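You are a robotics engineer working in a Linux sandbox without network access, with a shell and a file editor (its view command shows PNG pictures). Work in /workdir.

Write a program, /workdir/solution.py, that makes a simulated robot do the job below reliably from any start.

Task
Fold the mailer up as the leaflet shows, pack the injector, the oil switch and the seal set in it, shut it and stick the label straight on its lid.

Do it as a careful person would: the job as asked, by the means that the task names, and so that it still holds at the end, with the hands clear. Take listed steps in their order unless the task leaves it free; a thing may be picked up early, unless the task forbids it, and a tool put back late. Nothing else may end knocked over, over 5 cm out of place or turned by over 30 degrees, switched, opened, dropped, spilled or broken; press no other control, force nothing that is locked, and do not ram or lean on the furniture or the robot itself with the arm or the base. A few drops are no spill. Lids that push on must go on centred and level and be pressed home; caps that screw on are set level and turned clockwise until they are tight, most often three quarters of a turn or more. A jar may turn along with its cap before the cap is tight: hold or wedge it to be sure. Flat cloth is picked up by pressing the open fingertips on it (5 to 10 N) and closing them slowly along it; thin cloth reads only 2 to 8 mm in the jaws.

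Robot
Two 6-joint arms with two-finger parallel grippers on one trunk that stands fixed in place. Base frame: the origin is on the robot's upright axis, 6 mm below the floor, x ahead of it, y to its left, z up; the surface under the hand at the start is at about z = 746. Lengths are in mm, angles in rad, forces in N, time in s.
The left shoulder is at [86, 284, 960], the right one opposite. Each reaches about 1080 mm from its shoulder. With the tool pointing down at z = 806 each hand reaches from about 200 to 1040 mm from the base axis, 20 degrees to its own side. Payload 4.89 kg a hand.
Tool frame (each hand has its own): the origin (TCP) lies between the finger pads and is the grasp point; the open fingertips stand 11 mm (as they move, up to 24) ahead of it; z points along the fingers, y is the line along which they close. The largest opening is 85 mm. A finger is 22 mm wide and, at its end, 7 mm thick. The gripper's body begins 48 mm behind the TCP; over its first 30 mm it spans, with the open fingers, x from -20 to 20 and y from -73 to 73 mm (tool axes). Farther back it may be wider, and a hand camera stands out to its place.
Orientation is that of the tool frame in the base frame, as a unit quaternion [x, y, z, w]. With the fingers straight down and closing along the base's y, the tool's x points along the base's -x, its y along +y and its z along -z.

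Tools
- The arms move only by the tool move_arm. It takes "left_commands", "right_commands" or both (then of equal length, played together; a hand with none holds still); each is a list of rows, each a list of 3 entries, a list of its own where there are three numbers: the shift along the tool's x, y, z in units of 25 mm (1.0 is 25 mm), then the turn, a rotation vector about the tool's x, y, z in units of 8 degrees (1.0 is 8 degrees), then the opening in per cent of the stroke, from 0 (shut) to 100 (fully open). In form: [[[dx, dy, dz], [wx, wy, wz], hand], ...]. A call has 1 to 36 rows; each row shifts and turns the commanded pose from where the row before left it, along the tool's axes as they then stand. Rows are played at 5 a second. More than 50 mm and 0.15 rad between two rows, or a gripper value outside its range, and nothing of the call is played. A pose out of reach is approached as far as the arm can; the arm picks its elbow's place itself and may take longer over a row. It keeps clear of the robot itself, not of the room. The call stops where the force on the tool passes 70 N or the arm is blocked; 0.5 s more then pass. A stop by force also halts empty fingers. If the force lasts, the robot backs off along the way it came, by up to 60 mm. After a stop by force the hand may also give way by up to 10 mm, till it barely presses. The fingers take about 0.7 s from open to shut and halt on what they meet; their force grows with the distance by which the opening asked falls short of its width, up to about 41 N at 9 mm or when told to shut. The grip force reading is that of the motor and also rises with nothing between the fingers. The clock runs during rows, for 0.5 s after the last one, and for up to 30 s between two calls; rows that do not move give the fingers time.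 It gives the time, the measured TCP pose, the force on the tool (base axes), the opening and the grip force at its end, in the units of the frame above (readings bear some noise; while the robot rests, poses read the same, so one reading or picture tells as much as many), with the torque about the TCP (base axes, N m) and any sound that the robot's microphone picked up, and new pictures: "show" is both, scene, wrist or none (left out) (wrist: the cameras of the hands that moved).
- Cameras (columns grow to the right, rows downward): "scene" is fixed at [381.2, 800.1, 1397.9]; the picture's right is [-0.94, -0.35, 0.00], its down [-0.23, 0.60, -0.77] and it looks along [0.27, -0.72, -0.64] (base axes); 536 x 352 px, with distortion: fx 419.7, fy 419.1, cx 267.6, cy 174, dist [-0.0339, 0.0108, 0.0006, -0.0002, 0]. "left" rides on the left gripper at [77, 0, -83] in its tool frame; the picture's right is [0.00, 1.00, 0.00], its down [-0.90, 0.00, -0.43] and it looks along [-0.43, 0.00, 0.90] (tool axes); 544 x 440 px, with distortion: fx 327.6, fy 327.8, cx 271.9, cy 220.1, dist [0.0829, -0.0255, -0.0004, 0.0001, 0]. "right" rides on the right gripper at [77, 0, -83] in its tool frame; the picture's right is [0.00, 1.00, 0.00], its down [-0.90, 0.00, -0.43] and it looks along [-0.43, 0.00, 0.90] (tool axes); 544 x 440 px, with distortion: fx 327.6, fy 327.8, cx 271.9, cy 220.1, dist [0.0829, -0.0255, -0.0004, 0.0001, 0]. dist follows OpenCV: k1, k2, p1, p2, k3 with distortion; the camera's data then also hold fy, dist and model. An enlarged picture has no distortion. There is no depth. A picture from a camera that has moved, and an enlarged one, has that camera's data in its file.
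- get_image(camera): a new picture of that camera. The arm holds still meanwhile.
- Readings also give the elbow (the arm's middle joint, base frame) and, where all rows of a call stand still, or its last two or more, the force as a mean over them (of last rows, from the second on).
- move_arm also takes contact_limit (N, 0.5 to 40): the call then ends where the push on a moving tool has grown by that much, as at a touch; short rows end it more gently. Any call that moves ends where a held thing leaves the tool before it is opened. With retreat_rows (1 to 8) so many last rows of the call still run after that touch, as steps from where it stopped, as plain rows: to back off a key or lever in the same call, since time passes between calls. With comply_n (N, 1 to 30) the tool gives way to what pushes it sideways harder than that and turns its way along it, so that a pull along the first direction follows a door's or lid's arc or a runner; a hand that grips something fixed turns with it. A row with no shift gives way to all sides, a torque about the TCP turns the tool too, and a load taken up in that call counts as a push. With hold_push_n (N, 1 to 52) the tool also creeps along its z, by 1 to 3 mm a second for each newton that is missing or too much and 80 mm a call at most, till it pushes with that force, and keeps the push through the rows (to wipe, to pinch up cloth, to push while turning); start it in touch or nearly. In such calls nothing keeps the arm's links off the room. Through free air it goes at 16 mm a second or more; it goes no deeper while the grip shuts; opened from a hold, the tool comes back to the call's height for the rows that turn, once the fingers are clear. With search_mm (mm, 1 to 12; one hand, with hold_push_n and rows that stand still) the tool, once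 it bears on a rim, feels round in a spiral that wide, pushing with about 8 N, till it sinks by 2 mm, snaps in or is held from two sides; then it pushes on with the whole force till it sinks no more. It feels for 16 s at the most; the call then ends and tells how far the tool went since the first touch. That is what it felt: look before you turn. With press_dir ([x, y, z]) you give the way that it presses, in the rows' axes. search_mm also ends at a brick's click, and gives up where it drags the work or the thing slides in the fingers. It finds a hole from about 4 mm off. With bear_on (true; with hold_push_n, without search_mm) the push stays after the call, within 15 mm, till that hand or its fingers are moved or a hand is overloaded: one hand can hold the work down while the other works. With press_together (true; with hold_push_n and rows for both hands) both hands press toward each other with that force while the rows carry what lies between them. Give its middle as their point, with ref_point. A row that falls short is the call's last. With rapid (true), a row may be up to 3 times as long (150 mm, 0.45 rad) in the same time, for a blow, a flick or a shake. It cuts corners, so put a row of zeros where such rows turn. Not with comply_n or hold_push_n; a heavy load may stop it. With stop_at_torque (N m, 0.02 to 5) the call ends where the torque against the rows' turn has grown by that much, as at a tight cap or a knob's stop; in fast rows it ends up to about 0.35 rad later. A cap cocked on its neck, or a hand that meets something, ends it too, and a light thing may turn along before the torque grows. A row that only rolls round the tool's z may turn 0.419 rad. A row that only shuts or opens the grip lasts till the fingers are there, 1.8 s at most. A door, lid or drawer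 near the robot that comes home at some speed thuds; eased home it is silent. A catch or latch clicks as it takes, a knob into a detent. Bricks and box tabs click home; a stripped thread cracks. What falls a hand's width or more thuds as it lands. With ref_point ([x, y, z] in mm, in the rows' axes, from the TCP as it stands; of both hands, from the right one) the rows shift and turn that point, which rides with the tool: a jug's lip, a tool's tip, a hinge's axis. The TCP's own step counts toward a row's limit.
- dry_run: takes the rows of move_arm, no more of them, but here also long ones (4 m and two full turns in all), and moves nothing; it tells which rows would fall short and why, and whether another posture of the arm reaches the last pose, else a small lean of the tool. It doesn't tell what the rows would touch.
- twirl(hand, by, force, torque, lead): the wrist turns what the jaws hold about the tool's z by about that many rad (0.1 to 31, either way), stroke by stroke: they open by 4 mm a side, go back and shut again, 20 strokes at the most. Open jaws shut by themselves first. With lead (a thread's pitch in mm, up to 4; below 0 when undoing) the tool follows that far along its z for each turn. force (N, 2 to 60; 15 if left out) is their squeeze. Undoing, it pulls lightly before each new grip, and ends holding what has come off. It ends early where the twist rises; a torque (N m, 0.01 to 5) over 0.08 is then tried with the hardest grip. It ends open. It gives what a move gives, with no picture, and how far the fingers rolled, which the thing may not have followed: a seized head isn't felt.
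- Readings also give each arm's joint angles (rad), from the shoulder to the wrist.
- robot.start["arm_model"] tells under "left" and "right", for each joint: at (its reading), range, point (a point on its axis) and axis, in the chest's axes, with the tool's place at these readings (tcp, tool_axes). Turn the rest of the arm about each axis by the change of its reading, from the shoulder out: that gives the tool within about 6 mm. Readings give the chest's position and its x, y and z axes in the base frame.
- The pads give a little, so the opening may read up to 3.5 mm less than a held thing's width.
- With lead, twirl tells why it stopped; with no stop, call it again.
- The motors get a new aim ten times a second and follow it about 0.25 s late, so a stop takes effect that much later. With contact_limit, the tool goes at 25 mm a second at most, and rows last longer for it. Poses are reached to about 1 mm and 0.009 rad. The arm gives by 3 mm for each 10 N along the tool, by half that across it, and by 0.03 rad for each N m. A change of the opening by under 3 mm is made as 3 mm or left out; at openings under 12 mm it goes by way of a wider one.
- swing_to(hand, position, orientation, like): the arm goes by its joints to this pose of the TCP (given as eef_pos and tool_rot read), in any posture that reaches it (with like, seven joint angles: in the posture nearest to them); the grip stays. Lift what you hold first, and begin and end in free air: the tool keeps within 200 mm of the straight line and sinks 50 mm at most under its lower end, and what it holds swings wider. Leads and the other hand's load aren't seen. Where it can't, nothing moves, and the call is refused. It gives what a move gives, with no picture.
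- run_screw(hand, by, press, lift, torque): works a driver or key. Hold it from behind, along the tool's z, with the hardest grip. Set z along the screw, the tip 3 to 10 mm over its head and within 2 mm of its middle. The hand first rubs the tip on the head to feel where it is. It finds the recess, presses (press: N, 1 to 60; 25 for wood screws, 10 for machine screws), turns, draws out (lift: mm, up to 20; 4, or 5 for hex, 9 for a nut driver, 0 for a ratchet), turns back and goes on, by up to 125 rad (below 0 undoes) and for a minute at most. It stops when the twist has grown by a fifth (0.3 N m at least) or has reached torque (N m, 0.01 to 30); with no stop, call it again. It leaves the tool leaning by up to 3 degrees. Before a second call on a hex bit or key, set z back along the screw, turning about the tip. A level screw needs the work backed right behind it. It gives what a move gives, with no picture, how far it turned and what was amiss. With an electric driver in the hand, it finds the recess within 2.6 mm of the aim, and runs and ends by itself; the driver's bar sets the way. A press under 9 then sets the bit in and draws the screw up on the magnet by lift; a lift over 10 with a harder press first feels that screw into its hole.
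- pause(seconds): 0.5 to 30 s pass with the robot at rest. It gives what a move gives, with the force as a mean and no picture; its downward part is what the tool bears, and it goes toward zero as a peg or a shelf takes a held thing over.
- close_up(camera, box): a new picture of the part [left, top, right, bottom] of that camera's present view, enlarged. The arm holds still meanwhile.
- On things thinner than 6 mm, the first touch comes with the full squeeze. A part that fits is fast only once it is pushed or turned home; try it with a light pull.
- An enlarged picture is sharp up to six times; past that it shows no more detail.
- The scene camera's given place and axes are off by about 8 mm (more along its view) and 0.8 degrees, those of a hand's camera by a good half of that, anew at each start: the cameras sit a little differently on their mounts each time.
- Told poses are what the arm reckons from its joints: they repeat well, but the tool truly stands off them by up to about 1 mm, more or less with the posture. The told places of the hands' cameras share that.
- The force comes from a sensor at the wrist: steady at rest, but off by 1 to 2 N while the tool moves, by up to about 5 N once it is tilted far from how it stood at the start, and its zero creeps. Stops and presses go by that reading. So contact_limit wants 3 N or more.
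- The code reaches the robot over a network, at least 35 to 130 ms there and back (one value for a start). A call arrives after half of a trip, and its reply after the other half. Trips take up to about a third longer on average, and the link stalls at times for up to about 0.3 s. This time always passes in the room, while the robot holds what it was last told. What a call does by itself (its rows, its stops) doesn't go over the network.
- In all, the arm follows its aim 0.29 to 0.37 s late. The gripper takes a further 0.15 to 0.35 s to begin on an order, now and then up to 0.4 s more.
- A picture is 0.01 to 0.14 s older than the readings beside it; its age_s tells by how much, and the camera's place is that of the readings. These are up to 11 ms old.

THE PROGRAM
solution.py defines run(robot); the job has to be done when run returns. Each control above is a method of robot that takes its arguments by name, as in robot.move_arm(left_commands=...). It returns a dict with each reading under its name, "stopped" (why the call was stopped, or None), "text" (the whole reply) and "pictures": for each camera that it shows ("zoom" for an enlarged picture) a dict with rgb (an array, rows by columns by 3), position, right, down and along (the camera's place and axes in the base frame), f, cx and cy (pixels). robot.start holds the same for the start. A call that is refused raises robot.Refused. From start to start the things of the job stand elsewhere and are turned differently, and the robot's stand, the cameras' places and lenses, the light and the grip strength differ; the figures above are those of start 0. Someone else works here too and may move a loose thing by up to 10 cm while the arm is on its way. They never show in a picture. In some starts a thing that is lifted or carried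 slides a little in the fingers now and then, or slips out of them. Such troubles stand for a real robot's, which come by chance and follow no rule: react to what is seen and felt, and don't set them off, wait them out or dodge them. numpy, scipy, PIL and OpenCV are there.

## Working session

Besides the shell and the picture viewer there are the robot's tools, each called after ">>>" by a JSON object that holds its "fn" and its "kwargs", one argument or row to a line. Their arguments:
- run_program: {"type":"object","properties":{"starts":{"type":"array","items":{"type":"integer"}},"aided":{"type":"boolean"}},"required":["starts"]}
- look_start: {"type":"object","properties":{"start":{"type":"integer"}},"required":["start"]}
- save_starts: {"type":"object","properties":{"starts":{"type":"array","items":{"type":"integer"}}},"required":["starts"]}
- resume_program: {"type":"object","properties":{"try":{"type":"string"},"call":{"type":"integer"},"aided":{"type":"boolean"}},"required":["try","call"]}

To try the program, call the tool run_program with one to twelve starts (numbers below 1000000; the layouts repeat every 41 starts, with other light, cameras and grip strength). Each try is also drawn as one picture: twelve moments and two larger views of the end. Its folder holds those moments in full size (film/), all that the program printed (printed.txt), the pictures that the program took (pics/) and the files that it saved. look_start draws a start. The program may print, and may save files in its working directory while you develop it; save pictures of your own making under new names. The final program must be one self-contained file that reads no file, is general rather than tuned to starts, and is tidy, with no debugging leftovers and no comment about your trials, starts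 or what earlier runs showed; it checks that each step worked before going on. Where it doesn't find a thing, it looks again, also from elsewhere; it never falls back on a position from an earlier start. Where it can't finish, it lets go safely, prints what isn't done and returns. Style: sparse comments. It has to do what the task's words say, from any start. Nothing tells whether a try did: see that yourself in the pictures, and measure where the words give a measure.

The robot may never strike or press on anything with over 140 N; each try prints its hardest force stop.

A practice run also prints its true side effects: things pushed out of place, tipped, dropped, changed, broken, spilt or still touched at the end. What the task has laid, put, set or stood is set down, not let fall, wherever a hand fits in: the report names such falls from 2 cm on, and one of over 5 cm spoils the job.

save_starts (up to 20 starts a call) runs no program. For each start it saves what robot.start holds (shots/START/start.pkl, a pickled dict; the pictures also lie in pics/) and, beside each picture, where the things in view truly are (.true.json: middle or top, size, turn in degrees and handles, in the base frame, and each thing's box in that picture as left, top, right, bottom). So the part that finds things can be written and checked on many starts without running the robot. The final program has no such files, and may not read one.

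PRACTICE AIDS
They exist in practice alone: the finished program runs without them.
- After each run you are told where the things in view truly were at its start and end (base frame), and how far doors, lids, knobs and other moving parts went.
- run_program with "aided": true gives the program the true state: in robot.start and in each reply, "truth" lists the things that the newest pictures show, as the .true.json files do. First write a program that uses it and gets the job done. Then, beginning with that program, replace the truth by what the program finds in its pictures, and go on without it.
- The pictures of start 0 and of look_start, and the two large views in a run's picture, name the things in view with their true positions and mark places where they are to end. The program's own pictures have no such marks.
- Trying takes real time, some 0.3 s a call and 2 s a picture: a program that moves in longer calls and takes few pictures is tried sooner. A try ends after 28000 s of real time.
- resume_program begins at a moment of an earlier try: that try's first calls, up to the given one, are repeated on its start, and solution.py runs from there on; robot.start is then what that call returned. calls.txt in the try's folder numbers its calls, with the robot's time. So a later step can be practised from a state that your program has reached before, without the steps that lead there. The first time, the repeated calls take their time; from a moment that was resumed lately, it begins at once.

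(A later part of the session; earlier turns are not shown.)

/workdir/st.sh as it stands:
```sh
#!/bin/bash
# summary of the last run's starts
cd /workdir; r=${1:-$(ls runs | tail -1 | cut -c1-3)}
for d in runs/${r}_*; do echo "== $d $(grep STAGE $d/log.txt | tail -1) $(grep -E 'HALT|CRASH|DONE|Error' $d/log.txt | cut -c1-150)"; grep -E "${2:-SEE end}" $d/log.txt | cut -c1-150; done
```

>>> {"fn": "run_program", "kwargs": {
  "starts": [3,4,5,6,7,8,10,11,12,14],
  "aided": true
}}

```text
start 3: the program ran to its end; ended at 662 s after 343 calls; force stops 0; side effects: none; picture: runs/051_start3/film.png
truly, at the start (base frame, mm): mailer middle [613.0, -18.0, 733.0], turned -107.0 degrees; injector middle [785.0, 256.0, 743.0], turned 30.0 degrees; mailer inside top [617.0, -19.0, 735.0], turned -107.0 degrees; oil switch middle [559.0, 213.0, 748.0], turned -14.0 degrees; seal set middle [574.0, 391.0, 743.0], turned -157.0 degrees; label middle [824.0, -319.0, 807.0], turned -78.0 degrees; mailer right outer wall middle [573.0, -145.0, 733.0], turned to 0.0 degrees (shut 90.0, open 0.0); mailer right wall top middle [563.0, -178.0, 733.0], turned to 0.0 degrees (shut 90.0, open 0.0); mailer right back ear middle [662.0, -166.0, 733.0], turned to 0.0 degrees (shut 90.0, open 0.0); mailer right inner wall middle [553.0, -210.0, 733.0], turned to 0.0 degrees (shut 90.0, open 0.0); mailer right front ear middle [489.0, -112.0, 733.0], turned to -0.0 degrees (shut 90.0, open 0.0); mailer back wall middle [701.0, -45.0, 733.0], turned to -0.0 degrees (shut 90.0, open 0.0); mailer front wall middle [526.0, 10.0, 733.0], turned to 0.0 degrees (shut 90.0, open 0.0); mailer left inner wall middle [673.0, 174.0, 733.0], turned to 0.0 degrees (shut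 90.0, open 0.0); mailer left front ear middle [565.0, 131.0, 733.0], turned to -0.0 degrees (shut 90.0, open 0.0); mailer right lid wing middle [754.0, -182.0, 733.0], turned to 0.0 degrees (shut 90.0, open 0.0)
truly, at the end (base frame, mm): label middle [622.0, -16.0, 794.0], turned -91.0 degrees; mailer left wall top middle [622.0, 104.0, 794.0], turned to 94.5 degrees (shut 90.0, open 0.0); mailer right wall top middle [616.0, -96.0, 795.0], turned to 88.2 degrees (shut 90.0, open 0.0); mailer left lid wing middle [623.0, 95.0, 769.0], turned to 92.3 degrees (shut 90.0, open 0.0); mailer right lid wing middle [617.0, -86.0, 769.0], turned to 94.1 degrees (shut 90.0, open 0.0); mailer left outer wall middle [622.0, 107.0, 764.0], turned to 89.6 degrees (shut 90.0, open 0.0); mailer right outer wall middle [616.0, -100.0, 764.0], turned to 89.6 degrees (shut 90.0, open 0.0); mailer right inner wall middle [616.0, -92.0, 765.0], turned to 91.1 degrees (shut 90.0, open 0.0); mailer left inner wall middle [622.0, 100.0, 764.0], turned to 84.8 degrees (shut 90.0, open 0.0); mailer lid middle [620.0, 4.0, 792.0], turned to 91.5 degrees (shut 90.0, open 0.0); mailer front wall middle [557.0, 6.0, 764.0], turned to 89.5 degrees (shut 90.0, open 0.0); mailer tuck flap middle [561.0, 6.0, 763.0], turned to 88.0 degrees (shut 90.0, open 0.0); mailer back wall middle [680.0, 2.0, 764.0], turned to 90.7 degrees (shut 90.0, open 0.0); label feeder middle [861.0, -311.0, 769.0], turned -78.0 degrees
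truly, parts that move: mailer right outer wall turns from 90 (shut) to 0 (open) degrees: 0 at the start, 0 to 90.6 on the way, 89.6 at the end; mailer right wall top turns from 90 (shut) to 0 (open) degrees: 0 at the start, 0 to 94.1 on the way, 88.2 at the end; mailer right back ear turns from 90 (shut) to 0 (open) degrees: 0 at the start, -22.6 to 152.3 on the way, 89.5 at the end; mailer right inner wall turns from 90 (shut) to 0 (open) degrees: 0 at the start, 0 to 120.3 on the way, 91.1 at the end; mailer right front ear turns from 90 (shut) to 0 (open) degrees: -0 at the start, -24.9 to 153.2 on the way, 89.5 at the end; mailer back wall turns from 90 (shut) to 0 (open) degrees: -0 at the start, -0.6 to 145.9 on the way, 90.7 at the end; mailer front wall turns from 90 (shut) to 0 (open) degrees: 0 at the start, -0.2 to 145.3 on the way, 89.5 at the end; mailer left inner wall turns from 90 (shut) to 0 (open) degrees: 0 at the start, 0 to 110.4 on the way, 84.8 at the end

start 4: the program ran to its end; ended at 701 s after 348 calls; force stops 0; side effects: none; picture: runs/051_start4/film.png
truly, at the start (base frame, mm): mailer middle [757.0, 99.0, 745.0], turned -152.0 degrees; injector middle [741.0, 344.0, 754.0], turned 57.0 degrees; mailer inside top [759.0, 96.0, 746.0], turned -152.0 degrees; oil switch middle [844.0, 409.0, 759.0], turned -112.0 degrees; seal set middle [710.0, 467.0, 754.0], turned -131.0 degrees; label middle [675.0, -270.0, 818.0], turned -115.0 degrees; label feeder middle [709.0, -286.0, 781.0], turned -115.0 degrees; mailer right lid wing middle [742.0, -117.0, 745.0], turned to 0.0 degrees (shut 90.0, open 0.0); mailer right back ear middle [687.0, -41.0, 745.0], turned to 0.0 degrees (shut 90.0, open 0.0);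 mailer right inner wall middle [580.0, 5.0, 745.0], turned to 0.0 degrees (shut 90.0, open 0.0); mailer right wall top middle [609.0, 21.0, 745.0], turned to 0.0 degrees (shut 90.0, open 0.0); mailer right outer wall middle [639.0, 36.0, 745.0], turned to 0.0 degrees (shut 90.0, open 0.0); mailer lid middle [843.0, -62.0, 745.0], turned to -0.0 degrees (shut 90.0, open 0.0); mailer back wall middle [801.0, 18.0, 745.0], turned to -0.0 degrees (shut 90.0, open 0.0); mailer tuck flap middle [883.0, -139.0, 745.0], turned to -0.0 degrees (shut 90.0, open 0.0); mailer right front ear middle [602.0, 120.0, 745.0], turned to -0.0 degrees (shut 90.0, open 0.0)
truly, at the end (base frame, mm): mailer middle [632.0, 37.0, 745.0], turned -93.0 degrees; label middle [631.0, 16.0, 805.0], turned -93.0 degrees; mailer right wall top middle [626.0, -63.0, 806.0], turned to 86.9 degrees (shut 90.0, open 0.0); mailer left wall top middle [637.0, 137.0, 805.0], turned to 94.4 degrees (shut 90.0, open 0.0); mailer right lid wing middle [627.0, -54.0, 781.0], turned to 93.0 degrees (shut 90.0, open 0.0); mailer right outer wall middle [626.0, -66.0, 775.0], turned to 89.6 degrees (shut 90.0, open 0.0); mailer right inner wall middle [627.0, -59.0, 776.0], turned to 92.4 degrees (shut 90.0, open 0.0); mailer left lid wing middle [637.0, 128.0, 781.0], turned to 92.9 degrees (shut 90.0, open 0.0); mailer left outer wall middle [637.0, 140.0, 775.0], turned to 89.6 degrees (shut 90.0, open 0.0); mailer left inner wall middle [636.0, 133.0, 775.0], turned to 85.0 degrees (shut 90.0, open 0.0); mailer lid middle [632.0, 37.0, 803.0], turned to 91.5 degrees (shut 90.0, open 0.0); label feeder middle [709.0, -286.0, 781.0], turned -115.0 degrees; mailer front wall middle [570.0, 40.0, 775.0],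 turned to 89.5 degrees (shut 90.0, open 0.0); mailer tuck flap middle [573.0, 40.0, 774.0], turned to 88.1 degrees (shut 90.0, open 0.0); mailer back wall middle [693.0, 34.0, 775.0], turned to 90.7 degrees (shut 90.0, open 0.0)
truly, parts that move: mailer right lid wing turns from 90 (shut) to 0 (open) degrees: 0 at the start, 0 to 157.4 on the way, 93 at the end; mailer right back ear turns from 90 (shut) to 0 (open) degrees: 0 at the start, -25.6 to 152.5 on the way, 89.5 at the end; mailer right inner wall turns from 90 (shut) to 0 (open) degrees: 0 at the start, 0 to 121 on the way, 92.4 at the end; mailer right wall top turns from 90 (shut) to 0 (open) degrees: 0 at the start, 0 to 92.2 on the way, 86.9 at the end; mailer right outer wall turns from 90 (shut) to 0 (open) degrees: 0 at the start, 0 to 90.9 on the way, 89.6 at the end; mailer lid turns from 90 (shut) to 0 (open) degrees: -0 at the start, -3.5 to 91.5 on the way, 91.5 at the end; mailer back wall turns from 90 (shut) to 0 (open) degrees: -0 at the start, -0.8 to 146.9 on the way, 90.7 at the end; mailer tuck flap turns from 90 (shut) to 0 (open) degrees: -0 at the start, -0.5 to 107.9 on the way, 88.1 at the end

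start 5: the program ran to its end; ended at 711 s after 356 calls; force stops 0; side effects: none; picture: runs/051_start5/film.png
truly, at the start (base frame, mm): mailer middle [795.0, -22.0, 749.0], turned 174.0 degrees; injector middle [588.0, 161.0, 759.0], turned -29.0 degrees; mailer inside top [794.0, -26.0, 751.0], turned 174.0 degrees; oil switch middle [780.0, 264.0, 764.0], turned 146.0 degrees; seal set middle [630.0, 272.0, 759.0], turned -148.0 degrees; label middle [664.0, -491.0, 823.0], turned -59.0 degrees; mailer right lid wing middle [662.0, -193.0, 749.0], turned to 0.0 degrees (shut 90.0, open 0.0); mailer right back ear middle [659.0, -99.0, 749.0], turned to 0.0 degrees (shut 90.0, open 0.0); mailer right front ear middle [677.0, 81.0, 749.0], turned to -0.0 degrees (shut 90.0, open 0.0); mailer right wall top middle [628.0, -5.0, 749.0], turned to 0.0 degrees (shut 90.0, open 0.0); mailer right inner wall middle [595.0, -1.0, 749.0], turned to 0.0 degrees (shut 90.0, open 0.0); mailer lid middle [776.0, -203.0, 749.0], turned to -0.0 degrees (shut 90.0, open 0.0); mailer right outer wall middle [662.0, -8.0, 749.0], turned to 0.0 degrees (shut 90.0, open 0.0); mailer back wall middle [785.0, -114.0, 749.0], turned to -0.0 degrees (shut 90.0, open 0.0); mailer tuck flap middle [767.0, -290.0, 749.0], turned to -0.0 degrees (shut 90.0, open 0.0); mailer front wall middle [804.0, 69.0, 749.0], turned to 0.0 degrees (shut 90.0, open 0.0)
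truly, at the end (base frame, mm): label middle [620.0, -82.0, 810.0], turned -94.0 degrees; mailer left wall top middle [627.0, 40.0, 810.0], turned to 92.7 degrees (shut 90.0, open 0.0); mailer right wall top middle [611.0, -160.0, 810.0], turned to 87.5 degrees (shut 90.0, open 0.0); mailer left lid wing middle [627.0, 31.0, 785.0], turned to 91.3 degrees (shut 90.0, open 0.0); mailer right lid wing middle [612.0, -150.0, 785.0], turned to 92.7 degrees (shut 90.0, open 0.0); mailer left outer wall middle [627.0, 43.0, 780.0], turned to 89.6 degrees (shut 90.0, open 0.0); mailer right outer wall middle [610.0, -163.0, 780.0], turned to 89.6 degrees (shut 90.0, open 0.0); mailer right inner wall middle [611.0, -156.0, 780.0], turned to 91.8 degrees (shut 90.0, open 0.0); mailer left inner wall middle [626.0, 36.0, 780.0], turned to 86.6 degrees (shut 90.0, open 0.0); mailer lid middle [619.0, -60.0, 808.0], turned to 91.5 degrees (shut 90.0, open 0.0); mailer front wall middle [557.0, -55.0, 779.0], turned to 89.4 degrees (shut 90.0, open 0.0); mailer tuck flap middle [560.0, -55.0, 778.0], turned to 88.0 degrees (shut 90.0, open 0.0); mailer back wall middle [680.0, -65.0, 780.0], turned to 90.7 degrees (shut 90.0, open 0.0); label feeder middle [696.0, -472.0, 785.0], turned -60.0 degrees
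truly, parts that move: mailer right lid wing turns from 90 (shut) to 0 (open) degrees: 0 at the start, 0 to 156.9 on the way, 92.7 at the end; mailer right back ear turns from 90 (shut) to 0 (open) degrees: 0 at the start, -26.4 to 151.1 on the way, 89.6 at the end; mailer right front ear turns from 90 (shut) to 0 (open) degrees: -0 at the start, -21 to 154 on the way, 89.5 at the end; mailer right wall top turns from 90 (shut) to 0 (open) degrees: 0 at the start, 0 to 94.1 on the way, 87.5 at the end; mailer right inner wall turns from 90 (shut) to 0 (open) degrees: 0 at the start, -0.1 to 119.6 on the way, 91.8 at the end; mailer lid turns from 90 (shut) to 0 (open) degrees: -0 at the start, -2.9 to 91.5 on the way, 91.5 at the end; mailer right outer wall turns from 90 (shut) to 0 (open) degrees: 0 at the start, 0 to 90.9 on the way, 89.6 at the end; mailer back wall turns from 90 (shut) to 0 (open) degrees: -0 at the start, -0.9 to 147.2 on the way, 90.7 at the end

start 6: the program ran to its end; ended at 97 s after 70 calls; force stops 0; side effects: none; picture: runs/051_start6/film.png
truly, at the start (base frame, mm): mailer middle [741.0, -132.0, 737.0], turned 31.0 degrees; injector middle [992.0, 178.0, 746.0], turned -123.0 degrees; mailer inside top [739.0, -129.0, 738.0], turned 31.0 degrees; oil switch middle [597.0, 342.0, 751.0], turned -74.0 degrees; seal set middle [808.0, 332.0, 746.0], turned 127.0 degrees; label middle [916.0, -393.0, 810.0], turned -67.0 degrees; mailer left wall top middle [597.0, -219.0, 737.0], turned to 0.0 degrees (shut 90.0, open 0.0); mailer left inner wall middle [569.0, -237.0, 737.0], turned to 0.0 degrees (shut 90.0, open 0.0); mailer left outer wall middle [626.0, -202.0, 737.0], turned to -0.0 degrees (shut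 90.0, open 0.0); mailer left front ear middle [679.0, -276.0, 737.0], turned to -0.0 degrees (shut 90.0, open 0.0); mailer left back ear middle [585.0, -121.0, 737.0], turned to 0.0 degrees (shut 90.0, open 0.0); mailer tuck flap middle [601.0, 98.0, 737.0], turned to -0.0 degrees (shut 90.0, open 0.0); mailer front wall middle [788.0, -211.0, 737.0], turned to 0.0 degrees (shut 90.0, open 0.0); mailer left lid wing middle [548.0, -35.0, 737.0], turned to 0.0 degrees (shut 90.0, open 0.0); mailer back wall middle [693.0, -54.0, 737.0], turned to -0.0 degrees (shut 90.0, open 0.0); mailer lid middle [646.0, 24.0, 737.0], turned to -0.0 degrees (shut 90.0, open 0.0)
truly, at the end (base frame, mm): mailer middle [741.0, -132.0, 737.0], turned 31.0 degrees; injector middle [1011.0, 168.0, 746.0], turned -115.0 degrees; mailer inside top [739.0, -129.0, 738.0], turned 31.0 degrees; oil switch middle [597.0, 342.0, 751.0], turned -74.0 degrees; seal set middle [808.0, 332.0, 746.0], turned 127.0 degrees; label middle [916.0, -393.0, 810.0], turned -67.0 degrees; mailer left outer wall middle [626.0, -202.0, 737.0], turned to 0.0 degrees (shut 90.0, open 0.0); mailer left wall top middle [597.0, -219.0, 737.0], turned to -0.0 degrees (shut 90.0, open 0.0); mailer right inner wall middle [913.0, -28.0, 737.0], turned to -0.0 degrees (shut 90.0, open 0.0); mailer left front ear middle [679.0, -276.0, 737.0], turned to 0.0 degrees (shut 90.0, open 0.0); mailer left inner wall middle [569.0, -237.0, 737.0], turned to -0.0 degrees (shut 90.0, open 0.0); mailer left back ear middle [585.0, -121.0, 737.0], turned to 0.0 degrees (shut 90.0, open 0.0); mailer right wall top middle [884.0, -45.0, 737.0], turned to -0.0 degrees (shut 90.0, open 0.0); mailer front wall middle [788.0,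 -211.0, 737.0], turned to 0.0 degrees (shut 90.0, open 0.0); mailer back wall middle [693.0, -54.0, 737.0], turned to -0.0 degrees (shut 90.0, open 0.0); mailer right back ear middle [803.0, 11.0, 737.0], turned to 0.0 degrees (shut 90.0, open 0.0)
truly, parts that move: mailer left wall top turns from 90 (shut) to 0 (open) degrees: 0 at the start, 0 to 0 on the way, -0 at the end; mailer left inner wall turns from 90 (shut) to 0 (open) degrees: 0 at the start, 0 to 0 on the way, -0 at the end; mailer left outer wall turns from 90 (shut) to 0 (open) degrees: -0 at the start, -0 to -0 on the way, 0 at the end; mailer left front ear turns from 90 (shut) to 0 (open) degrees: -0 at the start, -0 to -0 on the way, 0 at the end; mailer left back ear turns from 90 (shut) to 0 (open) degrees: 0 at the start, 0 to 0 on the way, 0 at the end; mailer tuck flap turns from 90 (shut) to 0 (open) degrees: -0 at the start, -0 to -0 on the way, 0 at the end; mailer front wall turns from 90 (shut) to 0 (open) degrees: 0 at the start, 0 to 0 on the way, 0 at the end; mailer left lid wing turns from 90 (shut) to 0 (open) degrees: 0 at the start, 0 to 0 on the way, 0 at the end

start 7: the program ran to its end; ended at 697 s after 339 calls; force stops 0; side effects: none; picture: runs/051_start7/film.png
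truly, at the start (base frame, mm): mailer middle [789.0, 49.0, 749.0], turned 86.0 degrees; injector middle [711.0, 389.0, 759.0], turned 178.0 degrees; mailer inside top [785.0, 50.0, 751.0], turned 86.0 degrees; oil switch middle [586.0, 382.0, 764.0], turned 171.0 degrees; seal set middle [740.0, 491.0, 759.0], turned -129.0 degrees; label middle [806.0, -295.0, 823.0], turned -72.0 degrees; mailer left back ear middle [690.0, -72.0, 749.0], turned to 0.0 degrees (shut 90.0, open 0.0); mailer left lid wing middle [598.0, -53.0, 749.0], turned to 0.0 degrees (shut 90.0, open 0.0); mailer left outer wall middle [780.0, -84.0, 749.0], turned to 0.0 degrees (shut 90.0, open 0.0); mailer left wall top middle [778.0, -118.0, 749.0], turned to 0.0 degrees (shut 90.0, open 0.0); mailer lid middle [606.0, 61.0, 749.0], turned to -0.0 degrees (shut 90.0, open 0.0); mailer back wall middle [697.0, 55.0, 749.0], turned to -0.0 degrees (shut 90.0, open 0.0); mailer left inner wall middle [776.0, -151.0, 749.0], turned to 0.0 degrees (shut 90.0, open 0.0); mailer tuck flap middle [520.0, 67.0, 749.0], turned to -0.0 degrees (shut 90.0, open 0.0); mailer left front ear middle [871.0, -83.0, 749.0], turned to -0.0 degrees (shut 90.0, open 0.0); mailer right lid wing middle [613.0, 176.0, 749.0], turned to 0.0 degrees (shut 90.0, open 0.0)
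truly, at the end (base frame, mm): label middle [627.0, 7.0, 810.0], turned -90.0 degrees; mailer left wall top middle [623.0, 130.0, 810.0], turned to 94.4 degrees (shut 90.0, open 0.0); mailer right wall top middle [623.0, -71.0, 810.0], turned to 87.9 degrees (shut 90.0, open 0.0); mailer left lid wing middle [623.0, 120.0, 785.0], turned to 92.8 degrees (shut 90.0, open 0.0); mailer right lid wing middle [623.0, -62.0, 785.0], turned to 91.6 degrees (shut 90.0, open 0.0); mailer left outer wall middle [623.0, 133.0, 780.0], turned to 89.6 degrees (shut 90.0, open 0.0); mailer right outer wall middle [623.0, -74.0, 780.0], turned to 89.6 degrees (shut 90.0, open 0.0); mailer left inner wall middle [623.0, 126.0, 780.0], turned to 84.9 degrees (shut 90.0, open 0.0); mailer right inner wall middle [623.0, -67.0, 780.0], turned to 91.4 degrees (shut 90.0, open 0.0); mailer lid middle [624.0, 29.0, 808.0], turned to 91.5 degrees (shut 90.0, open 0.0); mailer front wall middle [561.0, 29.0, 779.0], turned to 89.4 degrees (shut 90.0, open 0.0); mailer tuck flap middle [564.0, 29.0, 778.0], turned to 88.0 degrees (shut 90.0, open 0.0); mailer back wall middle [684.0, 29.0, 780.0], turned to 90.7 degrees (shut 90.0, open 0.0); label feeder middle [842.0, -284.0, 785.0], turned -72.0 degrees
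truly, parts that move: mailer left back ear turns from 90 (shut) to 0 (open) degrees: 0 at the start, -21 to 153.7 on the way, 89.5 at the end; mailer left lid wing turns from 90 (shut) to 0 (open) degrees: 0 at the start, -0.4 to 157.2 on the way, 92.8 at the end; mailer left outer wall turns from 90 (shut) to 0 (open) degrees: 0 at the start, 0 to 90 on the way, 89.6 at the end; mailer left wall top turns from 90 (shut) to 0 (open) degrees: 0 at the start, -0.4 to 98.5 on the way, 94.4 at the end; mailer lid turns from 90 (shut) to 0 (open) degrees: -0 at the start, -2.6 to 91.5 on the way, 91.5 at the end; mailer back wall turns from 90 (shut) to 0 (open) degrees: -0 at the start, -0.7 to 145.3 on the way, 90.7 at the end; mailer left inner wall turns from 90 (shut) to 0 (open) degrees: 0 at the start, 0 to 107 on the way, 84.9 at the end; mailer tuck flap turns from 90 (shut) to 0 (open) degrees: -0 at the start, -0 to 105.9 on the way, 88 at the end

start 8: the program ran to its end; ended at 656 s after 348 calls; force stops 0; side effects: none; picture: runs/051_start8/film.png
truly, at the start (base frame, mm): mailer middle [593.0, -180.0, 739.0], turned -74.0 degrees; injector middle [882.0, 191.0, 749.0], turned -109.0 degrees; mailer inside top [596.0, -178.0, 741.0], turned -74.0 degrees; oil switch middle [778.0, 124.0, 754.0], turned 135.0 degrees; seal set middle [602.0, 176.0, 749.0], turned 76.0 degrees; label middle [800.0, -409.0, 813.0], turned -131.0 degrees; mailer right outer wall middle [630.0, -308.0, 739.0], turned to 0.0 degrees (shut 90.0, open 0.0); mailer right back ear middle [715.0, -276.0, 739.0], turned to 0.0 degrees (shut 90.0, open 0.0); mailer right wall top middle [640.0, -341.0, 739.0], turned to 0.0 degrees (shut 90.0,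 open 0.0); mailer right inner wall middle [649.0, -373.0, 739.0], turned to 0.0 degrees (shut 90.0, open 0.0); mailer back wall middle [681.0, -154.0, 739.0], turned to -0.0 degrees (shut 90.0, open 0.0); mailer right front ear middle [541.0, -327.0, 739.0], turned to -0.0 degrees (shut 90.0, open 0.0); mailer right lid wing middle [801.0, -238.0, 739.0], turned to 0.0 degrees (shut 90.0, open 0.0); label feeder middle [828.0, -433.0, 775.0], turned -131.0 degrees; mailer front wall middle [504.0, -205.0, 739.0], turned to 0.0 degrees (shut 90.0, open 0.0); mailer lid middle [768.0, -128.0, 739.0], turned to -0.0 degrees (shut 90.0, open 0.0)
truly, at the end (base frame, mm): label middle [620.0, -88.0, 800.0], turned -95.0 degrees; mailer left wall top middle [627.0, 32.0, 800.0], turned to 93.8 degrees (shut 90.0, open 0.0); mailer right wall top middle [610.0, -168.0, 801.0], turned to 88.4 degrees (shut 90.0, open 0.0); mailer left lid wing middle [626.0, 23.0, 775.0], turned to 92.8 degrees (shut 90.0, open 0.0); mailer right lid wing middle [612.0, -159.0, 775.0], turned to 91.3 degrees (shut 90.0, open 0.0); mailer left outer wall middle [627.0, 36.0, 770.0], turned to 89.6 degrees (shut 90.0, open 0.0); mailer right outer wall middle [610.0, -171.0, 770.0], turned to 89.5 degrees (shut 90.0, open 0.0); mailer right inner wall middle [611.0, -164.0, 771.0], turned to 90.9 degrees (shut 90.0, open 0.0); mailer left inner wall middle [626.0, 28.0, 770.0], turned to 85.6 degrees (shut 90.0, open 0.0); mailer lid middle [619.0, -68.0, 798.0], turned to 91.5 degrees (shut 90.0, open 0.0); mailer front wall middle [557.0, -63.0, 770.0], turned to 89.4 degrees (shut 90.0, open 0.0); mailer tuck flap middle [560.0, -63.0, 769.0], turned to 88.0 degrees (shut 90.0, open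 0.0); mailer back wall middle [679.0, -73.0, 770.0], turned to 90.7 degrees (shut 90.0, open 0.0); label feeder middle [828.0, -433.0, 775.0], turned -131.0 degrees
truly, parts that move: mailer right outer wall turns from 90 (shut) to 0 (open) degrees: 0 at the start, 0 to 90.4 on the way, 89.5 at the end; mailer right back ear turns from 90 (shut) to 0 (open) degrees: 0 at the start, -26 to 151.8 on the way, 89.5 at the end; mailer right wall top turns from 90 (shut) to 0 (open) degrees: 0 at the start, 0 to 94 on the way, 88.4 at the end; mailer right inner wall turns from 90 (shut) to 0 (open) degrees: 0 at the start, 0 to 121.6 on the way, 90.9 at the end; mailer back wall turns from 90 (shut) to 0 (open) degrees: -0 at the start, -0.9 to 147.1 on the way, 90.7 at the end; mailer right front ear turns from 90 (shut) to 0 (open) degrees: -0 at the start, -20.8 to 152.5 on the way, 89.5 at the end; mailer right lid wing turns from 90 (shut) to 0 (open) degrees: 0 at the start, 0 to 154.8 on the way, 91.3 at the end; mailer front wall turns from 90 (shut) to 0 (open) degrees: 0 at the start, -0.3 to 143.8 on the way, 89.4 at the end

start 10: the program ran to its end; ended at 648 s after 338 calls; force stops 0; side effects: none; picture: runs/051_start10/film.png
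truly, at the start (base frame, mm): mailer middle [668.0, -44.0, 734.0], turned -104.0 degrees; injector middle [840.0, 235.0, 744.0], turned 79.0 degrees; mailer inside top [672.0, -45.0, 736.0], turned -104.0 degrees; oil switch middle [685.0, 316.0, 749.0], turned -26.0 degrees; seal set middle [518.0, 190.0, 744.0], turned 28.0 degrees; label middle [666.0, -387.0, 808.0], turned -115.0 degrees; mailer right outer wall middle [637.0, -174.0, 734.0], turned to 0.0 degrees (shut 90.0, open 0.0); mailer right wall top middle [628.0, -207.0, 734.0], turned to 0.0 degrees (shut 90.0, open 0.0); mailer right inner wall middle [620.0, -239.0, 734.0], turned to 0.0 degrees (shut 90.0, open 0.0); mailer right back ear middle [726.0, -189.0, 734.0], turned to 0.0 degrees (shut 90.0, open 0.0); mailer right front ear middle [550.0, -146.0, 734.0], turned to -0.0 degrees (shut 90.0, open 0.0); mailer right lid wing middle [819.0, -199.0, 734.0], turned to 0.0 degrees (shut 90.0, open 0.0); mailer back wall middle [758.0, -66.0, 734.0], turned to -0.0 degrees (shut 90.0, open 0.0); label feeder middle [699.0, -402.0, 770.0], turned -115.0 degrees; mailer left inner wall middle [716.0, 152.0, 734.0], turned to 0.0 degrees (shut 90.0, open 0.0); mailer front wall middle [579.0, -22.0, 734.0], turned to 0.0 degrees (shut 90.0, open 0.0)
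truly, at the end (base frame, mm): label middle [630.0, -56.0, 795.0], turned -85.0 degrees; mailer right wall top middle [634.0, -136.0, 795.0], turned to 88.8 degrees (shut 90.0, open 0.0); mailer left wall top middle [616.0, 64.0, 795.0], turned to 93.1 degrees (shut 90.0, open 0.0); mailer right lid wing middle [633.0, -126.0, 770.0], turned to 92.5 degrees (shut 90.0, open 0.0); mailer left lid wing middle [617.0, 55.0, 770.0], turned to 92.1 degrees (shut 90.0, open 0.0); mailer right outer wall middle [634.0, -139.0, 765.0], turned to 89.5 degrees (shut 90.0, open 0.0); mailer left outer wall middle [616.0, 67.0, 765.0], turned to 89.6 degrees (shut 90.0, open 0.0); mailer right inner wall middle [633.0, -132.0, 765.0], turned to 90.5 degrees (shut 90.0, open 0.0); mailer left inner wall middle [616.0, 60.0, 765.0], turned to 86.2 degrees (shut 90.0, open 0.0); mailer lid middle [626.0, -36.0, 793.0], turned to 91.5 degrees (shut 90.0, open 0.0); mailer front wall middle [563.0, -41.0, 764.0], turned to 89.4 degrees (shut 90.0, open 0.0); mailer tuck flap middle [566.0, -41.0, 763.0], turned to 88.0 degrees (shut 90.0, open 0.0); mailer back wall middle [686.0, -30.0, 765.0], turned to 90.7 degrees (shut 90.0, open 0.0); label feeder middle [699.0, -402.0, 770.0], turned -115.0 degrees
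truly, parts that move: mailer right outer wall turns from 90 (shut) to 0 (open) degrees: 0 at the start, 0 to 90.9 on the way, 89.5 at the end; mailer right wall top turns from 90 (shut) to 0 (open) degrees: 0 at the start, 0 to 94 on the way, 88.8 at the end; mailer right inner wall turns from 90 (shut) to 0 (open) degrees: 0 at the start, 0 to 118 on the way, 90.5 at the end; mailer right back ear turns from 90 (shut) to 0 (open) degrees: 0 at the start, -20.9 to 151.9 on the way, 89.5 at the end; mailer right front ear turns from 90 (shut) to 0 (open) degrees: -0 at the start, -27.9 to 153 on the way, 89.5 at the end; mailer right lid wing turns from 90 (shut) to 0 (open) degrees: 0 at the start, 0 to 157.1 on the way, 92.5 at the end; mailer back wall turns from 90 (shut) to 0 (open) degrees: -0 at the start, -0.5 to 145.2 on the way, 90.7 at the end; mailer left inner wall turns from 90 (shut) to 0 (open) degrees: 0 at the start, 0 to 109.4 on the way, 86.2 at the end

start 11: the program ran to its end; ended at 727 s after 369 calls; force stops 0; side effects: none; picture: runs/051_start11/film.png
truly, at the start (base frame, mm): mailer middle [678.0, -28.0, 737.0], turned -159.0 degrees; injector middle [776.0, 283.0, 747.0], turned -3.0 degrees; mailer inside top [680.0, -32.0, 739.0], turned -159.0 degrees; oil switch middle [661.0, 188.0, 752.0], turned -123.0 degrees; seal set middle [637.0, 370.0, 747.0], turned -152.0 degrees; label middle [790.0, -370.0, 811.0], turned -120.0 degrees; mailer right lid wing middle [636.0, -240.0, 737.0], turned to 0.0 degrees (shut 90.0, open 0.0); mailer lid middle [743.0, -199.0, 737.0], turned to -0.0 degrees (shut 90.0, open 0.0); mailer right back ear middle [591.0, -158.0, 737.0], turned to 0.0 degrees (shut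 90.0, open 0.0); mailer back wall middle [711.0, -114.0, 737.0], turned to -0.0 degrees (shut 90.0, open 0.0); mailer tuck flap middle [773.0, -280.0, 737.0], turned to -0.0 degrees (shut 90.0, open 0.0); mailer right outer wall middle [553.0, -76.0, 737.0], turned to 0.0 degrees (shut 90.0, open 0.0); mailer right wall top middle [521.0, -88.0, 737.0], turned to 0.0 degrees (shut 90.0, open 0.0); mailer left lid wing middle [850.0, -159.0, 737.0], turned to 0.0 degrees (shut 90.0, open 0.0); mailer right inner wall middle [490.0, -99.0, 737.0], turned to 0.0 degrees (shut 90.0, open 0.0); mailer left back ear middle [829.0, -68.0, 737.0], turned to 0.0 degrees (shut 90.0, open 0.0)
truly, at the end (base frame, mm): label middle [619.0, -67.0, 798.0], turned -95.0 degrees; mailer left wall top middle [627.0, 52.0, 798.0], turned to 92.9 degrees (shut 90.0, open 0.0); mailer right wall top middle [610.0, -147.0, 799.0], turned to 87.7 degrees (shut 90.0, open 0.0); mailer left lid wing middle [626.0, 43.0, 773.0], turned to 92.7 degrees (shut 90.0, open 0.0); mailer right lid wing middle [611.0, -138.0, 773.0], turned to 92.7 degrees (shut 90.0, open 0.0); mailer left outer wall middle [627.0, 56.0, 768.0], turned to 89.6 degrees (shut 90.0, open 0.0); mailer right outer wall middle [610.0, -151.0, 768.0], turned to 89.6 degrees (shut 90.0, open 0.0); mailer right inner wall middle [610.0, -143.0, 769.0], turned to 91.6 degrees (shut 90.0, open 0.0); mailer left inner wall middle [626.0, 49.0, 768.0], turned to 86.4 degrees (shut 90.0, open 0.0); mailer lid middle [619.0, -47.0, 796.0], turned to 91.5 degrees (shut 90.0, open 0.0); mailer front wall middle [557.0, -42.0, 768.0], turned to 89.4 degrees (shut 90.0, open 0.0); mailer tuck flap middle [560.0, -43.0, 767.0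], turned to 88.0 degrees (shut 90.0, open 0.0); mailer back wall middle [679.0, -52.0, 768.0], turned to 90.7 degrees (shut 90.0, open 0.0); label feeder middle [822.0, -389.0, 773.0], turned -120.0 degrees
truly, parts that move: mailer right lid wing turns from 90 (shut) to 0 (open) degrees: 0 at the start, 0 to 156.8 on the way, 92.7 at the end; mailer lid turns from 90 (shut) to 0 (open) degrees: -0 at the start, -3.5 to 91.5 on the way, 91.5 at the end; mailer right back ear turns from 90 (shut) to 0 (open) degrees: 0 at the start, -14.9 to 154.7 on the way, 89.5 at the end; mailer back wall turns from 90 (shut) to 0 (open) degrees: -0 at the start, -0.6 to 143.1 on the way, 90.7 at the end; mailer tuck flap turns from 90 (shut) to 0 (open) degrees: -0 at the start, -0 to 108.5 on the way, 88 at the end; mailer right outer wall turns from 90 (shut) to 0 (open) degrees: 0 at the start, 0 to 90.4 on the way, 89.6 at the end; mailer right wall top turns from 90 (shut) to 0 (open) degrees: 0 at the start, 0 to 93.9 on the way, 87.7 at the end; mailer left lid wing turns from 90 (shut) to 0 (open) degrees: 0 at the start, -1.5 to 157.3 on the way, 92.7 at the end

start 12: the program ran to its end; ended at 679 s after 340 calls; force stops 0; side effects: none; picture: runs/051_start12/film.png
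truly, at the start (base frame, mm): mailer middle [729.0, -66.0, 743.0], turned -32.0 degrees; injector middle [889.0, 318.0, 752.0], turned -108.0 degrees; mailer inside top [731.0, -63.0, 744.0], turned -32.0 degrees; oil switch middle [678.0, 236.0, 757.0], turned 81.0 degrees; seal set middle [566.0, 433.0, 752.0], turned -56.0 degrees; label middle [622.0, -415.0, 816.0], turned -98.0 degrees; mailer left front ear middle [573.0, -75.0, 743.0], turned to -0.0 degrees (shut 90.0, open 0.0); mailer front wall middle [680.0, -144.0, 743.0], turned to 0.0 degrees (shut 90.0, open 0.0); mailer left outer wall middle [615.0, 5.0, 743.0], turned to 0.0 degrees (shut 90.0, open 0.0); mailer left wall top middle [587.0, 23.0, 743.0], turned to 0.0 degrees (shut 90.0, open 0.0); mailer left inner wall middle [559.0, 41.0, 743.0], turned to 0.0 degrees (shut 90.0, open 0.0); label feeder middle [659.0, -420.0, 779.0], turned -98.0 degrees; mailer left lid wing middle [730.0, 150.0, 743.0], turned to 0.0 degrees (shut 90.0, open 0.0); mailer right front ear middle [788.0, -211.0, 743.0], turned to -0.0 degrees (shut 90.0, open 0.0); mailer left back ear middle [669.0, 79.0, 743.0], turned to 0.0 degrees (shut 90.0, open 0.0); mailer back wall middle [778.0, 12.0, 743.0], turned to -0.0 degrees (shut 90.0, open 0.0)
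truly, at the end (base frame, mm): label middle [616.0, -89.0, 803.0], turned -96.0 degrees; mailer right wall top middle [606.0, -167.0, 804.0], turned to 88.8 degrees (shut 90.0, open 0.0); mailer left wall top middle [627.0, 32.0, 804.0], turned to 93.8 degrees (shut 90.0, open 0.0); mailer left lid wing middle [626.0, 23.0, 779.0], turned to 91.9 degrees (shut 90.0, open 0.0); mailer right lid wing middle [607.0, -158.0, 779.0], turned to 92.3 degrees (shut 90.0, open 0.0); mailer right outer wall middle [605.0, -171.0, 774.0], turned to 89.5 degrees (shut 90.0, open 0.0); mailer left outer wall middle [627.0, 35.0, 774.0], turned to 89.6 degrees (shut 90.0, open 0.0); mailer right inner wall middle [606.0, -164.0, 774.0], turned to 90.6 degrees (shut 90.0, open 0.0); mailer left inner wall middle [626.0, 28.0, 773.0], turned to 85.6 degrees (shut 90.0, open 0.0); mailer lid middle [617.0, -68.0, 801.0], turned to 91.5 degrees (shut 90.0, open 0.0); mailer front wall middle [555.0, -61.0, 773.0], turned to 89.5 degrees (shut 90.0, open 0.0); mailer tuck flap middle [558.0, -62.0, 772.0], turned to 88.1 degrees (shut 90.0, open 0.0); label feeder middle [659.0, -420.0, 779.0], turned -98.0 degrees; mailer back wall middle [677.0, -74.0, 773.0], turned to 90.7 degrees (shut 90.0, open 0.0)
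truly, parts that move: mailer left front ear turns from 90 (shut) to 0 (open) degrees: -0 at the start, -26.3 to 151.6 on the way, 89.5 at the end; mailer front wall turns from 90 (shut) to 0 (open) degrees: 0 at the start, -3.1 to 145.8 on the way, 89.5 at the end; mailer left outer wall turns from 90 (shut) to 0 (open) degrees: 0 at the start, 0 to 90.4 on the way, 89.6 at the end; mailer left wall top turns from 90 (shut) to 0 (open) degrees: 0 at the start, -0.4 to 98.4 on the way, 93.8 at the end; mailer left inner wall turns from 90 (shut) to 0 (open) degrees: 0 at the start, 0 to 109.5 on the way, 85.6 at the end; mailer left lid wing turns from 90 (shut) to 0 (open) degrees: 0 at the start, -1 to 155.8 on the way, 91.9 at the end; mailer right front ear turns from 90 (shut) to 0 (open) degrees: -0 at the start, -26.3 to 152.2 on the way, 89.5 at the end; mailer left back ear turns from 90 (shut) to 0 (open) degrees: 0 at the start, -21.8 to 155.3 on the way, 89.5 at the end

start 14: the program ran to its end; ended at 664 s after 350 calls; force stops 0; side effects: none; picture: runs/051_start14/film.png
truly, at the start (base frame, mm): mailer middle [623.0, -85.0, 744.0], turned 153.0 degrees; injector middle [595.0, 341.0, 754.0], turned -47.0 degrees; mailer inside top [622.0, -88.0, 746.0], turned 153.0 degrees; oil switch middle [536.0, 234.0, 759.0], turned -17.0 degrees; seal set middle [471.0, 137.0, 754.0], turned 87.0 degrees; label middle [731.0, -408.0, 818.0], turned -99.0 degrees; mailer right front ear middle [551.0, 54.0, 744.0], turned to -0.0 degrees (shut 90.0, open 0.0); mailer left back ear middle [696.0, -223.0, 744.0], turned to 0.0 degrees (shut 90.0, open 0.0); mailer left lid wing middle [643.0, -300.0, 744.0], turned to 0.0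 degrees (shut 90.0, open 0.0); mailer back wall middle [582.0, -167.0, 744.0], turned to -0.0 degrees (shut 90.0, open 0.0); mailer lid middle [541.0, -247.0, 744.0], turned to 0.0 degrees (shut 90.0, open 0.0); mailer left outer wall middle [743.0, -145.0, 744.0], turned to 0.0 degrees (shut 90.0, open 0.0); label feeder middle [768.0, -414.0, 780.0], turned -99.0 degrees; mailer left wall top middle [773.0, -161.0, 744.0], turned to 0.0 degrees (shut 90.0, open 0.0); mailer right inner wall middle [444.0, 6.0, 744.0], turned to 0.0 degrees (shut 90.0, open 0.0); mailer left inner wall middle [803.0, -176.0, 744.0], turned to 0.0 degrees (shut 90.0, open 0.0)
truly, at the end (base frame, mm): label middle [632.0, -64.0, 805.0], turned -88.0 degrees; mailer right wall top middle [631.0, -144.0, 805.0], turned to 89.2 degrees (shut 90.0, open 0.0); mailer left wall top middle [624.0, 56.0, 805.0], turned to 94.6 degrees (shut 90.0, open 0.0); mailer left lid wing middle [625.0, 48.0, 780.0], turned to 91.6 degrees (shut 90.0, open 0.0); mailer right lid wing middle [631.0, -135.0, 780.0], turned to 91.7 degrees (shut 90.0, open 0.0); mailer left outer wall middle [624.0, 60.0, 775.0], turned to 89.6 degrees (shut 90.0, open 0.0); mailer right outer wall middle [631.0, -147.0, 775.0], turned to 89.5 degrees (shut 90.0, open 0.0); mailer right inner wall middle [631.0, -140.0, 775.0], turned to 90.1 degrees (shut 90.0, open 0.0); mailer left inner wall middle [625.0, 53.0, 775.0], turned to 84.7 degrees (shut 90.0, open 0.0); mailer lid middle [629.0, -44.0, 803.0], turned to 91.5 degrees (shut 90.0, open 0.0); mailer front wall middle [566.0, -46.0, 774.0], turned to 89.4 degrees (shut 90.0, open 0.0); mailer tuck flap middle [569.0, -46.0, 773.0], turned to 88.0 degrees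 (shut 90.0, open 0.0); mailer back wall middle [689.0, -42.0, 775.0], turned to 90.7 degrees (shut 90.0, open 0.0); label feeder middle [768.0, -414.0, 780.0], turned -99.0 degrees
truly, parts that move: mailer right front ear turns from 90 (shut) to 0 (open) degrees: -0 at the start, -27.9 to 153 on the way, 89.5 at the end; mailer left back ear turns from 90 (shut) to 0 (open) degrees: 0 at the start, -18.3 to 157.1 on the way, 89.5 at the end; mailer left lid wing turns from 90 (shut) to 0 (open) degrees: 0 at the start, -0.7 to 155.5 on the way, 91.6 at the end; mailer back wall turns from 90 (shut) to 0 (open) degrees: -0 at the start, -0.8 to 144.2 on the way, 90.7 at the end; mailer lid turns from 90 (shut) to 0 (open) degrees: 0 at the start, -2.4 to 91.5 on the way, 91.5 at the end; mailer left outer wall turns from 90 (shut) to 0 (open) degrees: 0 at the start, -0.1 to 90.4 on the way, 89.6 at the end; mailer left wall top turns from 90 (shut) to 0 (open) degrees: 0 at the start, -0.5 to 98.7 on the way, 94.6 at the end; mailer right inner wall turns from 90 (shut) to 0 (open) degrees: 0 at the start, 0 to 121.4 on the way, 90.1 at the end
```

```bash
cd /workdir && ./st.sh
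```

```text
== runs/051_start10 STAGE stick_label 294 t=564 DONE 335 t=647
SEE end err 0.4,0.8,0.8 0.1d t0 | Linner=86
== runs/051_start11 STAGE stick_label 325 t=640 DONE 366 t=725
SEE end err -1.9,-0.1,-0.1 -0.4d t0 | Linner=86
== runs/051_start12 STAGE stick_label 296 t=594 DONE 337 t=678
SEE end err 0.4,0.2,0.8 0.3d t0 | Linner=86 Ltop=94
== runs/051_start14 STAGE stick_label 306 t=582 DONE 347 t=664
SEE end | Linner=85 Ltop=95
== runs/051_start3 STAGE stick_label 299 t=577 DONE 340 t=661
SEE end | Linner=85 Ltop=94 Rwing=94
== runs/051_start4 STAGE stick_label 304 t=613 DONE 345 t=700
SEE end err 1.0,0.7,0.7 -0.2d t0 | Linner=85 Ltop=94
== runs/051_start5 STAGE stick_label 298 t=597 DONE 353 t=710
SEE end err 0.6,2.0,-0.2 -0.2d t0 | 
== runs/051_start6 STAGE place_blank 18 t=25 HALT the injector could not be gripped
SEE end err -0.8,-0.3,0.9 -0.3d t0 | 
== runs/051_start7 STAGE stick_label 295 t=609 DONE 336 t=696
SEE end err -0.3,1.2,1.0 0.2d t0 | Linner=85 Ltop=94
== runs/051_start8 STAGE stick_label 304 t=574 DONE 345 t=655
SEE end err 0.1,0.5,0.2 -0.5d t0 | Linner=86 Ltop=94
```

```bash
cd /workdir; awk '/STAGE place_blank/,0' runs/051_start6/log.txt | grep -v tcarton | head -24 | cut -c1-150; awk '/STAGE stick_label/,0' runs/051_start5/log.txt | head -32 | cut -c1-150
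```

```text
STAGE place_blank 18 t=25
t=28.8 | l 375,136,115 e 0,0,-1 F 1,0,-1 g 68.5
pick injector [-0.5 -0.2 11.4] -0.6
t=30.3 | l 375,136,42 e 0,1,-1 F 1,0,-1 g 68.5
t=32.2 | l 375,136,16 e 0,1,0 F 1,-1,-1 g 68.5
t=34.0 | l 375,136,17 e 0,2,0 F 1,-1,0 g 41.2
grip 41.2 0.3
t=35.5 | l 375,135,16 e 0,1,0 F 1,-1,-1 g 66.3
t=36.8 | l 375,136,106 e 0,1,0 F 1,-1,-2 g 66.3
t=39.2 | l 375,135,116 e 0,1,0 F 1,0,-2 g 69.1
pick injector [-1.2 -0.3 11.4] -0.3
t=40.7 | l 377,134,43 e 0,1,0 F 1,0,-1 g 69.1
t=42.6 | l 377,133,16 e 0,1,0 F 1,0,-1 g 69.1
t=44.4 | l 378,134,16 e 1,1,0 F 1,0,-1 g 41.2
grip 41.2 0.1
t=45.9 | l 377,134,16 e 0,2,-1 F 1,0,-1 g 66.3
t=47.2 | l 376,133,106 e 0,1,0 F 1,-1,-2 g 66.3
t=48.9 | l 377,132,116 e 0,0,-1 F 1,-1,-1 g 69.1
pick injector [-0.7 -0.7 11.4] -0.6
t=50.4 | l 379,130,43 e 1,1,0 F 2,-1,-1 g 69.1
t=52.4 | l 379,130,17 e 1,1,0 F 1,0,-1 g 69.1
t=54.1 | l 379,130,17 e 1,1,0 F 2,-1,-1 g 41.2
grip 41.2 0.0
t=55.6 | l 379,130,17 e 1,1,-1 F 1,0,-1 g 66.3
STAGE stick_label 298 t=597
t=601.2 | r 480,71,205 e 0,1,-2 F -1,0,0 g 0.0
t=603.6 | r 417,66,216 e 0,1,-2 F 1,-1,1 g 0.0
label support 1.00
t=608.4 | r 490,59,98 e -1,0,-2 F 1,0,0 g 16.8
label support 1.00
t=611.9 | r 477,80,86 e 0,1,-2 F 0,0,0 g 16.8
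t=614.2 | r 476,80,87 e -1,1,-1 F -1,2,3 g 0.4
LAB shut -0,2,8 y-0 t0 z-1,17 feed 1,38,-38 t0 F 0,3,3 0.4
t=616.9 | r 469,75,97 e 0,0,0 F 1,-1,0 g 0.4 stopped in row 10 (right hand): the force on the tool changed by as much as was asked; the commanded pose
t=618.7 | r 476,79,89 e -1,0,0 F 0,1,0 g 0.4
t=620.4 | r 475,80,91 e -1,-1,0 F 0,0,0 g 14.0
t=622.6 | r 492,57,111 e 0,0,0 F 0,0,0 g 14.0
t=627.5 | r 480,69,208 e 0,-1,0 F 0,0,1 g 0.0
t=630.0 | r 418,64,218 e 0,-1,1 F 0,-1,1 g 0.0
label support 1.00
t=634.7 | r 490,57,101 e 0,-1,1 F -1,0,1 g 18.8
label support 1.00
t=638.2 | r 477,78,90 e 0,0,1 F 0,0,0 g 18.8
t=640.3 | r 477,77,90 e 0,0,1 F 0,-1,0 g 0.4
LAB shut 0,2,9 y0 t1 z-1,19 feed 1,38,-38 t0 F -0,-1,-0 0.4
t=644.4 | r 466,77,124 e 0,0,2 F 0,0,0 g 0.4
LAB peeled -1,11,30 y-2 t24 z-0,61 feed 1,38,-38 t0 F -0,-0,0 0.4
t=647.0 | r 459,102,175 e -1,0,1 F -1,-1,0 g 0.4
LAB hanging 2,20,69 y8 t47 z31,107 feed 1,38,-38 t0 F -1,-0,-0 0.4
t=650.9 | r 150,-6,176 e 0,-2,1 F 1,-1,0 g 0.4
t=652.2 | l -166,-17,261 e 0,0,0 F 0,1,0 g 0.0
SEE measure 0.89 err -0.2,1.0,-0.2 -0.4d t0 | 
t=654.2 | r 59,-5,151 e -1,-1,1 F 0,-1,0 g 0.4
t=658.2 | r 59,-29,89 e -1,-1,1 F 1,0,1 g 0.4
lettering [0.83 1.   1.   0.5 ]
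LAB low 2,2,16 y1 t13 z1,31  F 1,-0,1 0.4
```

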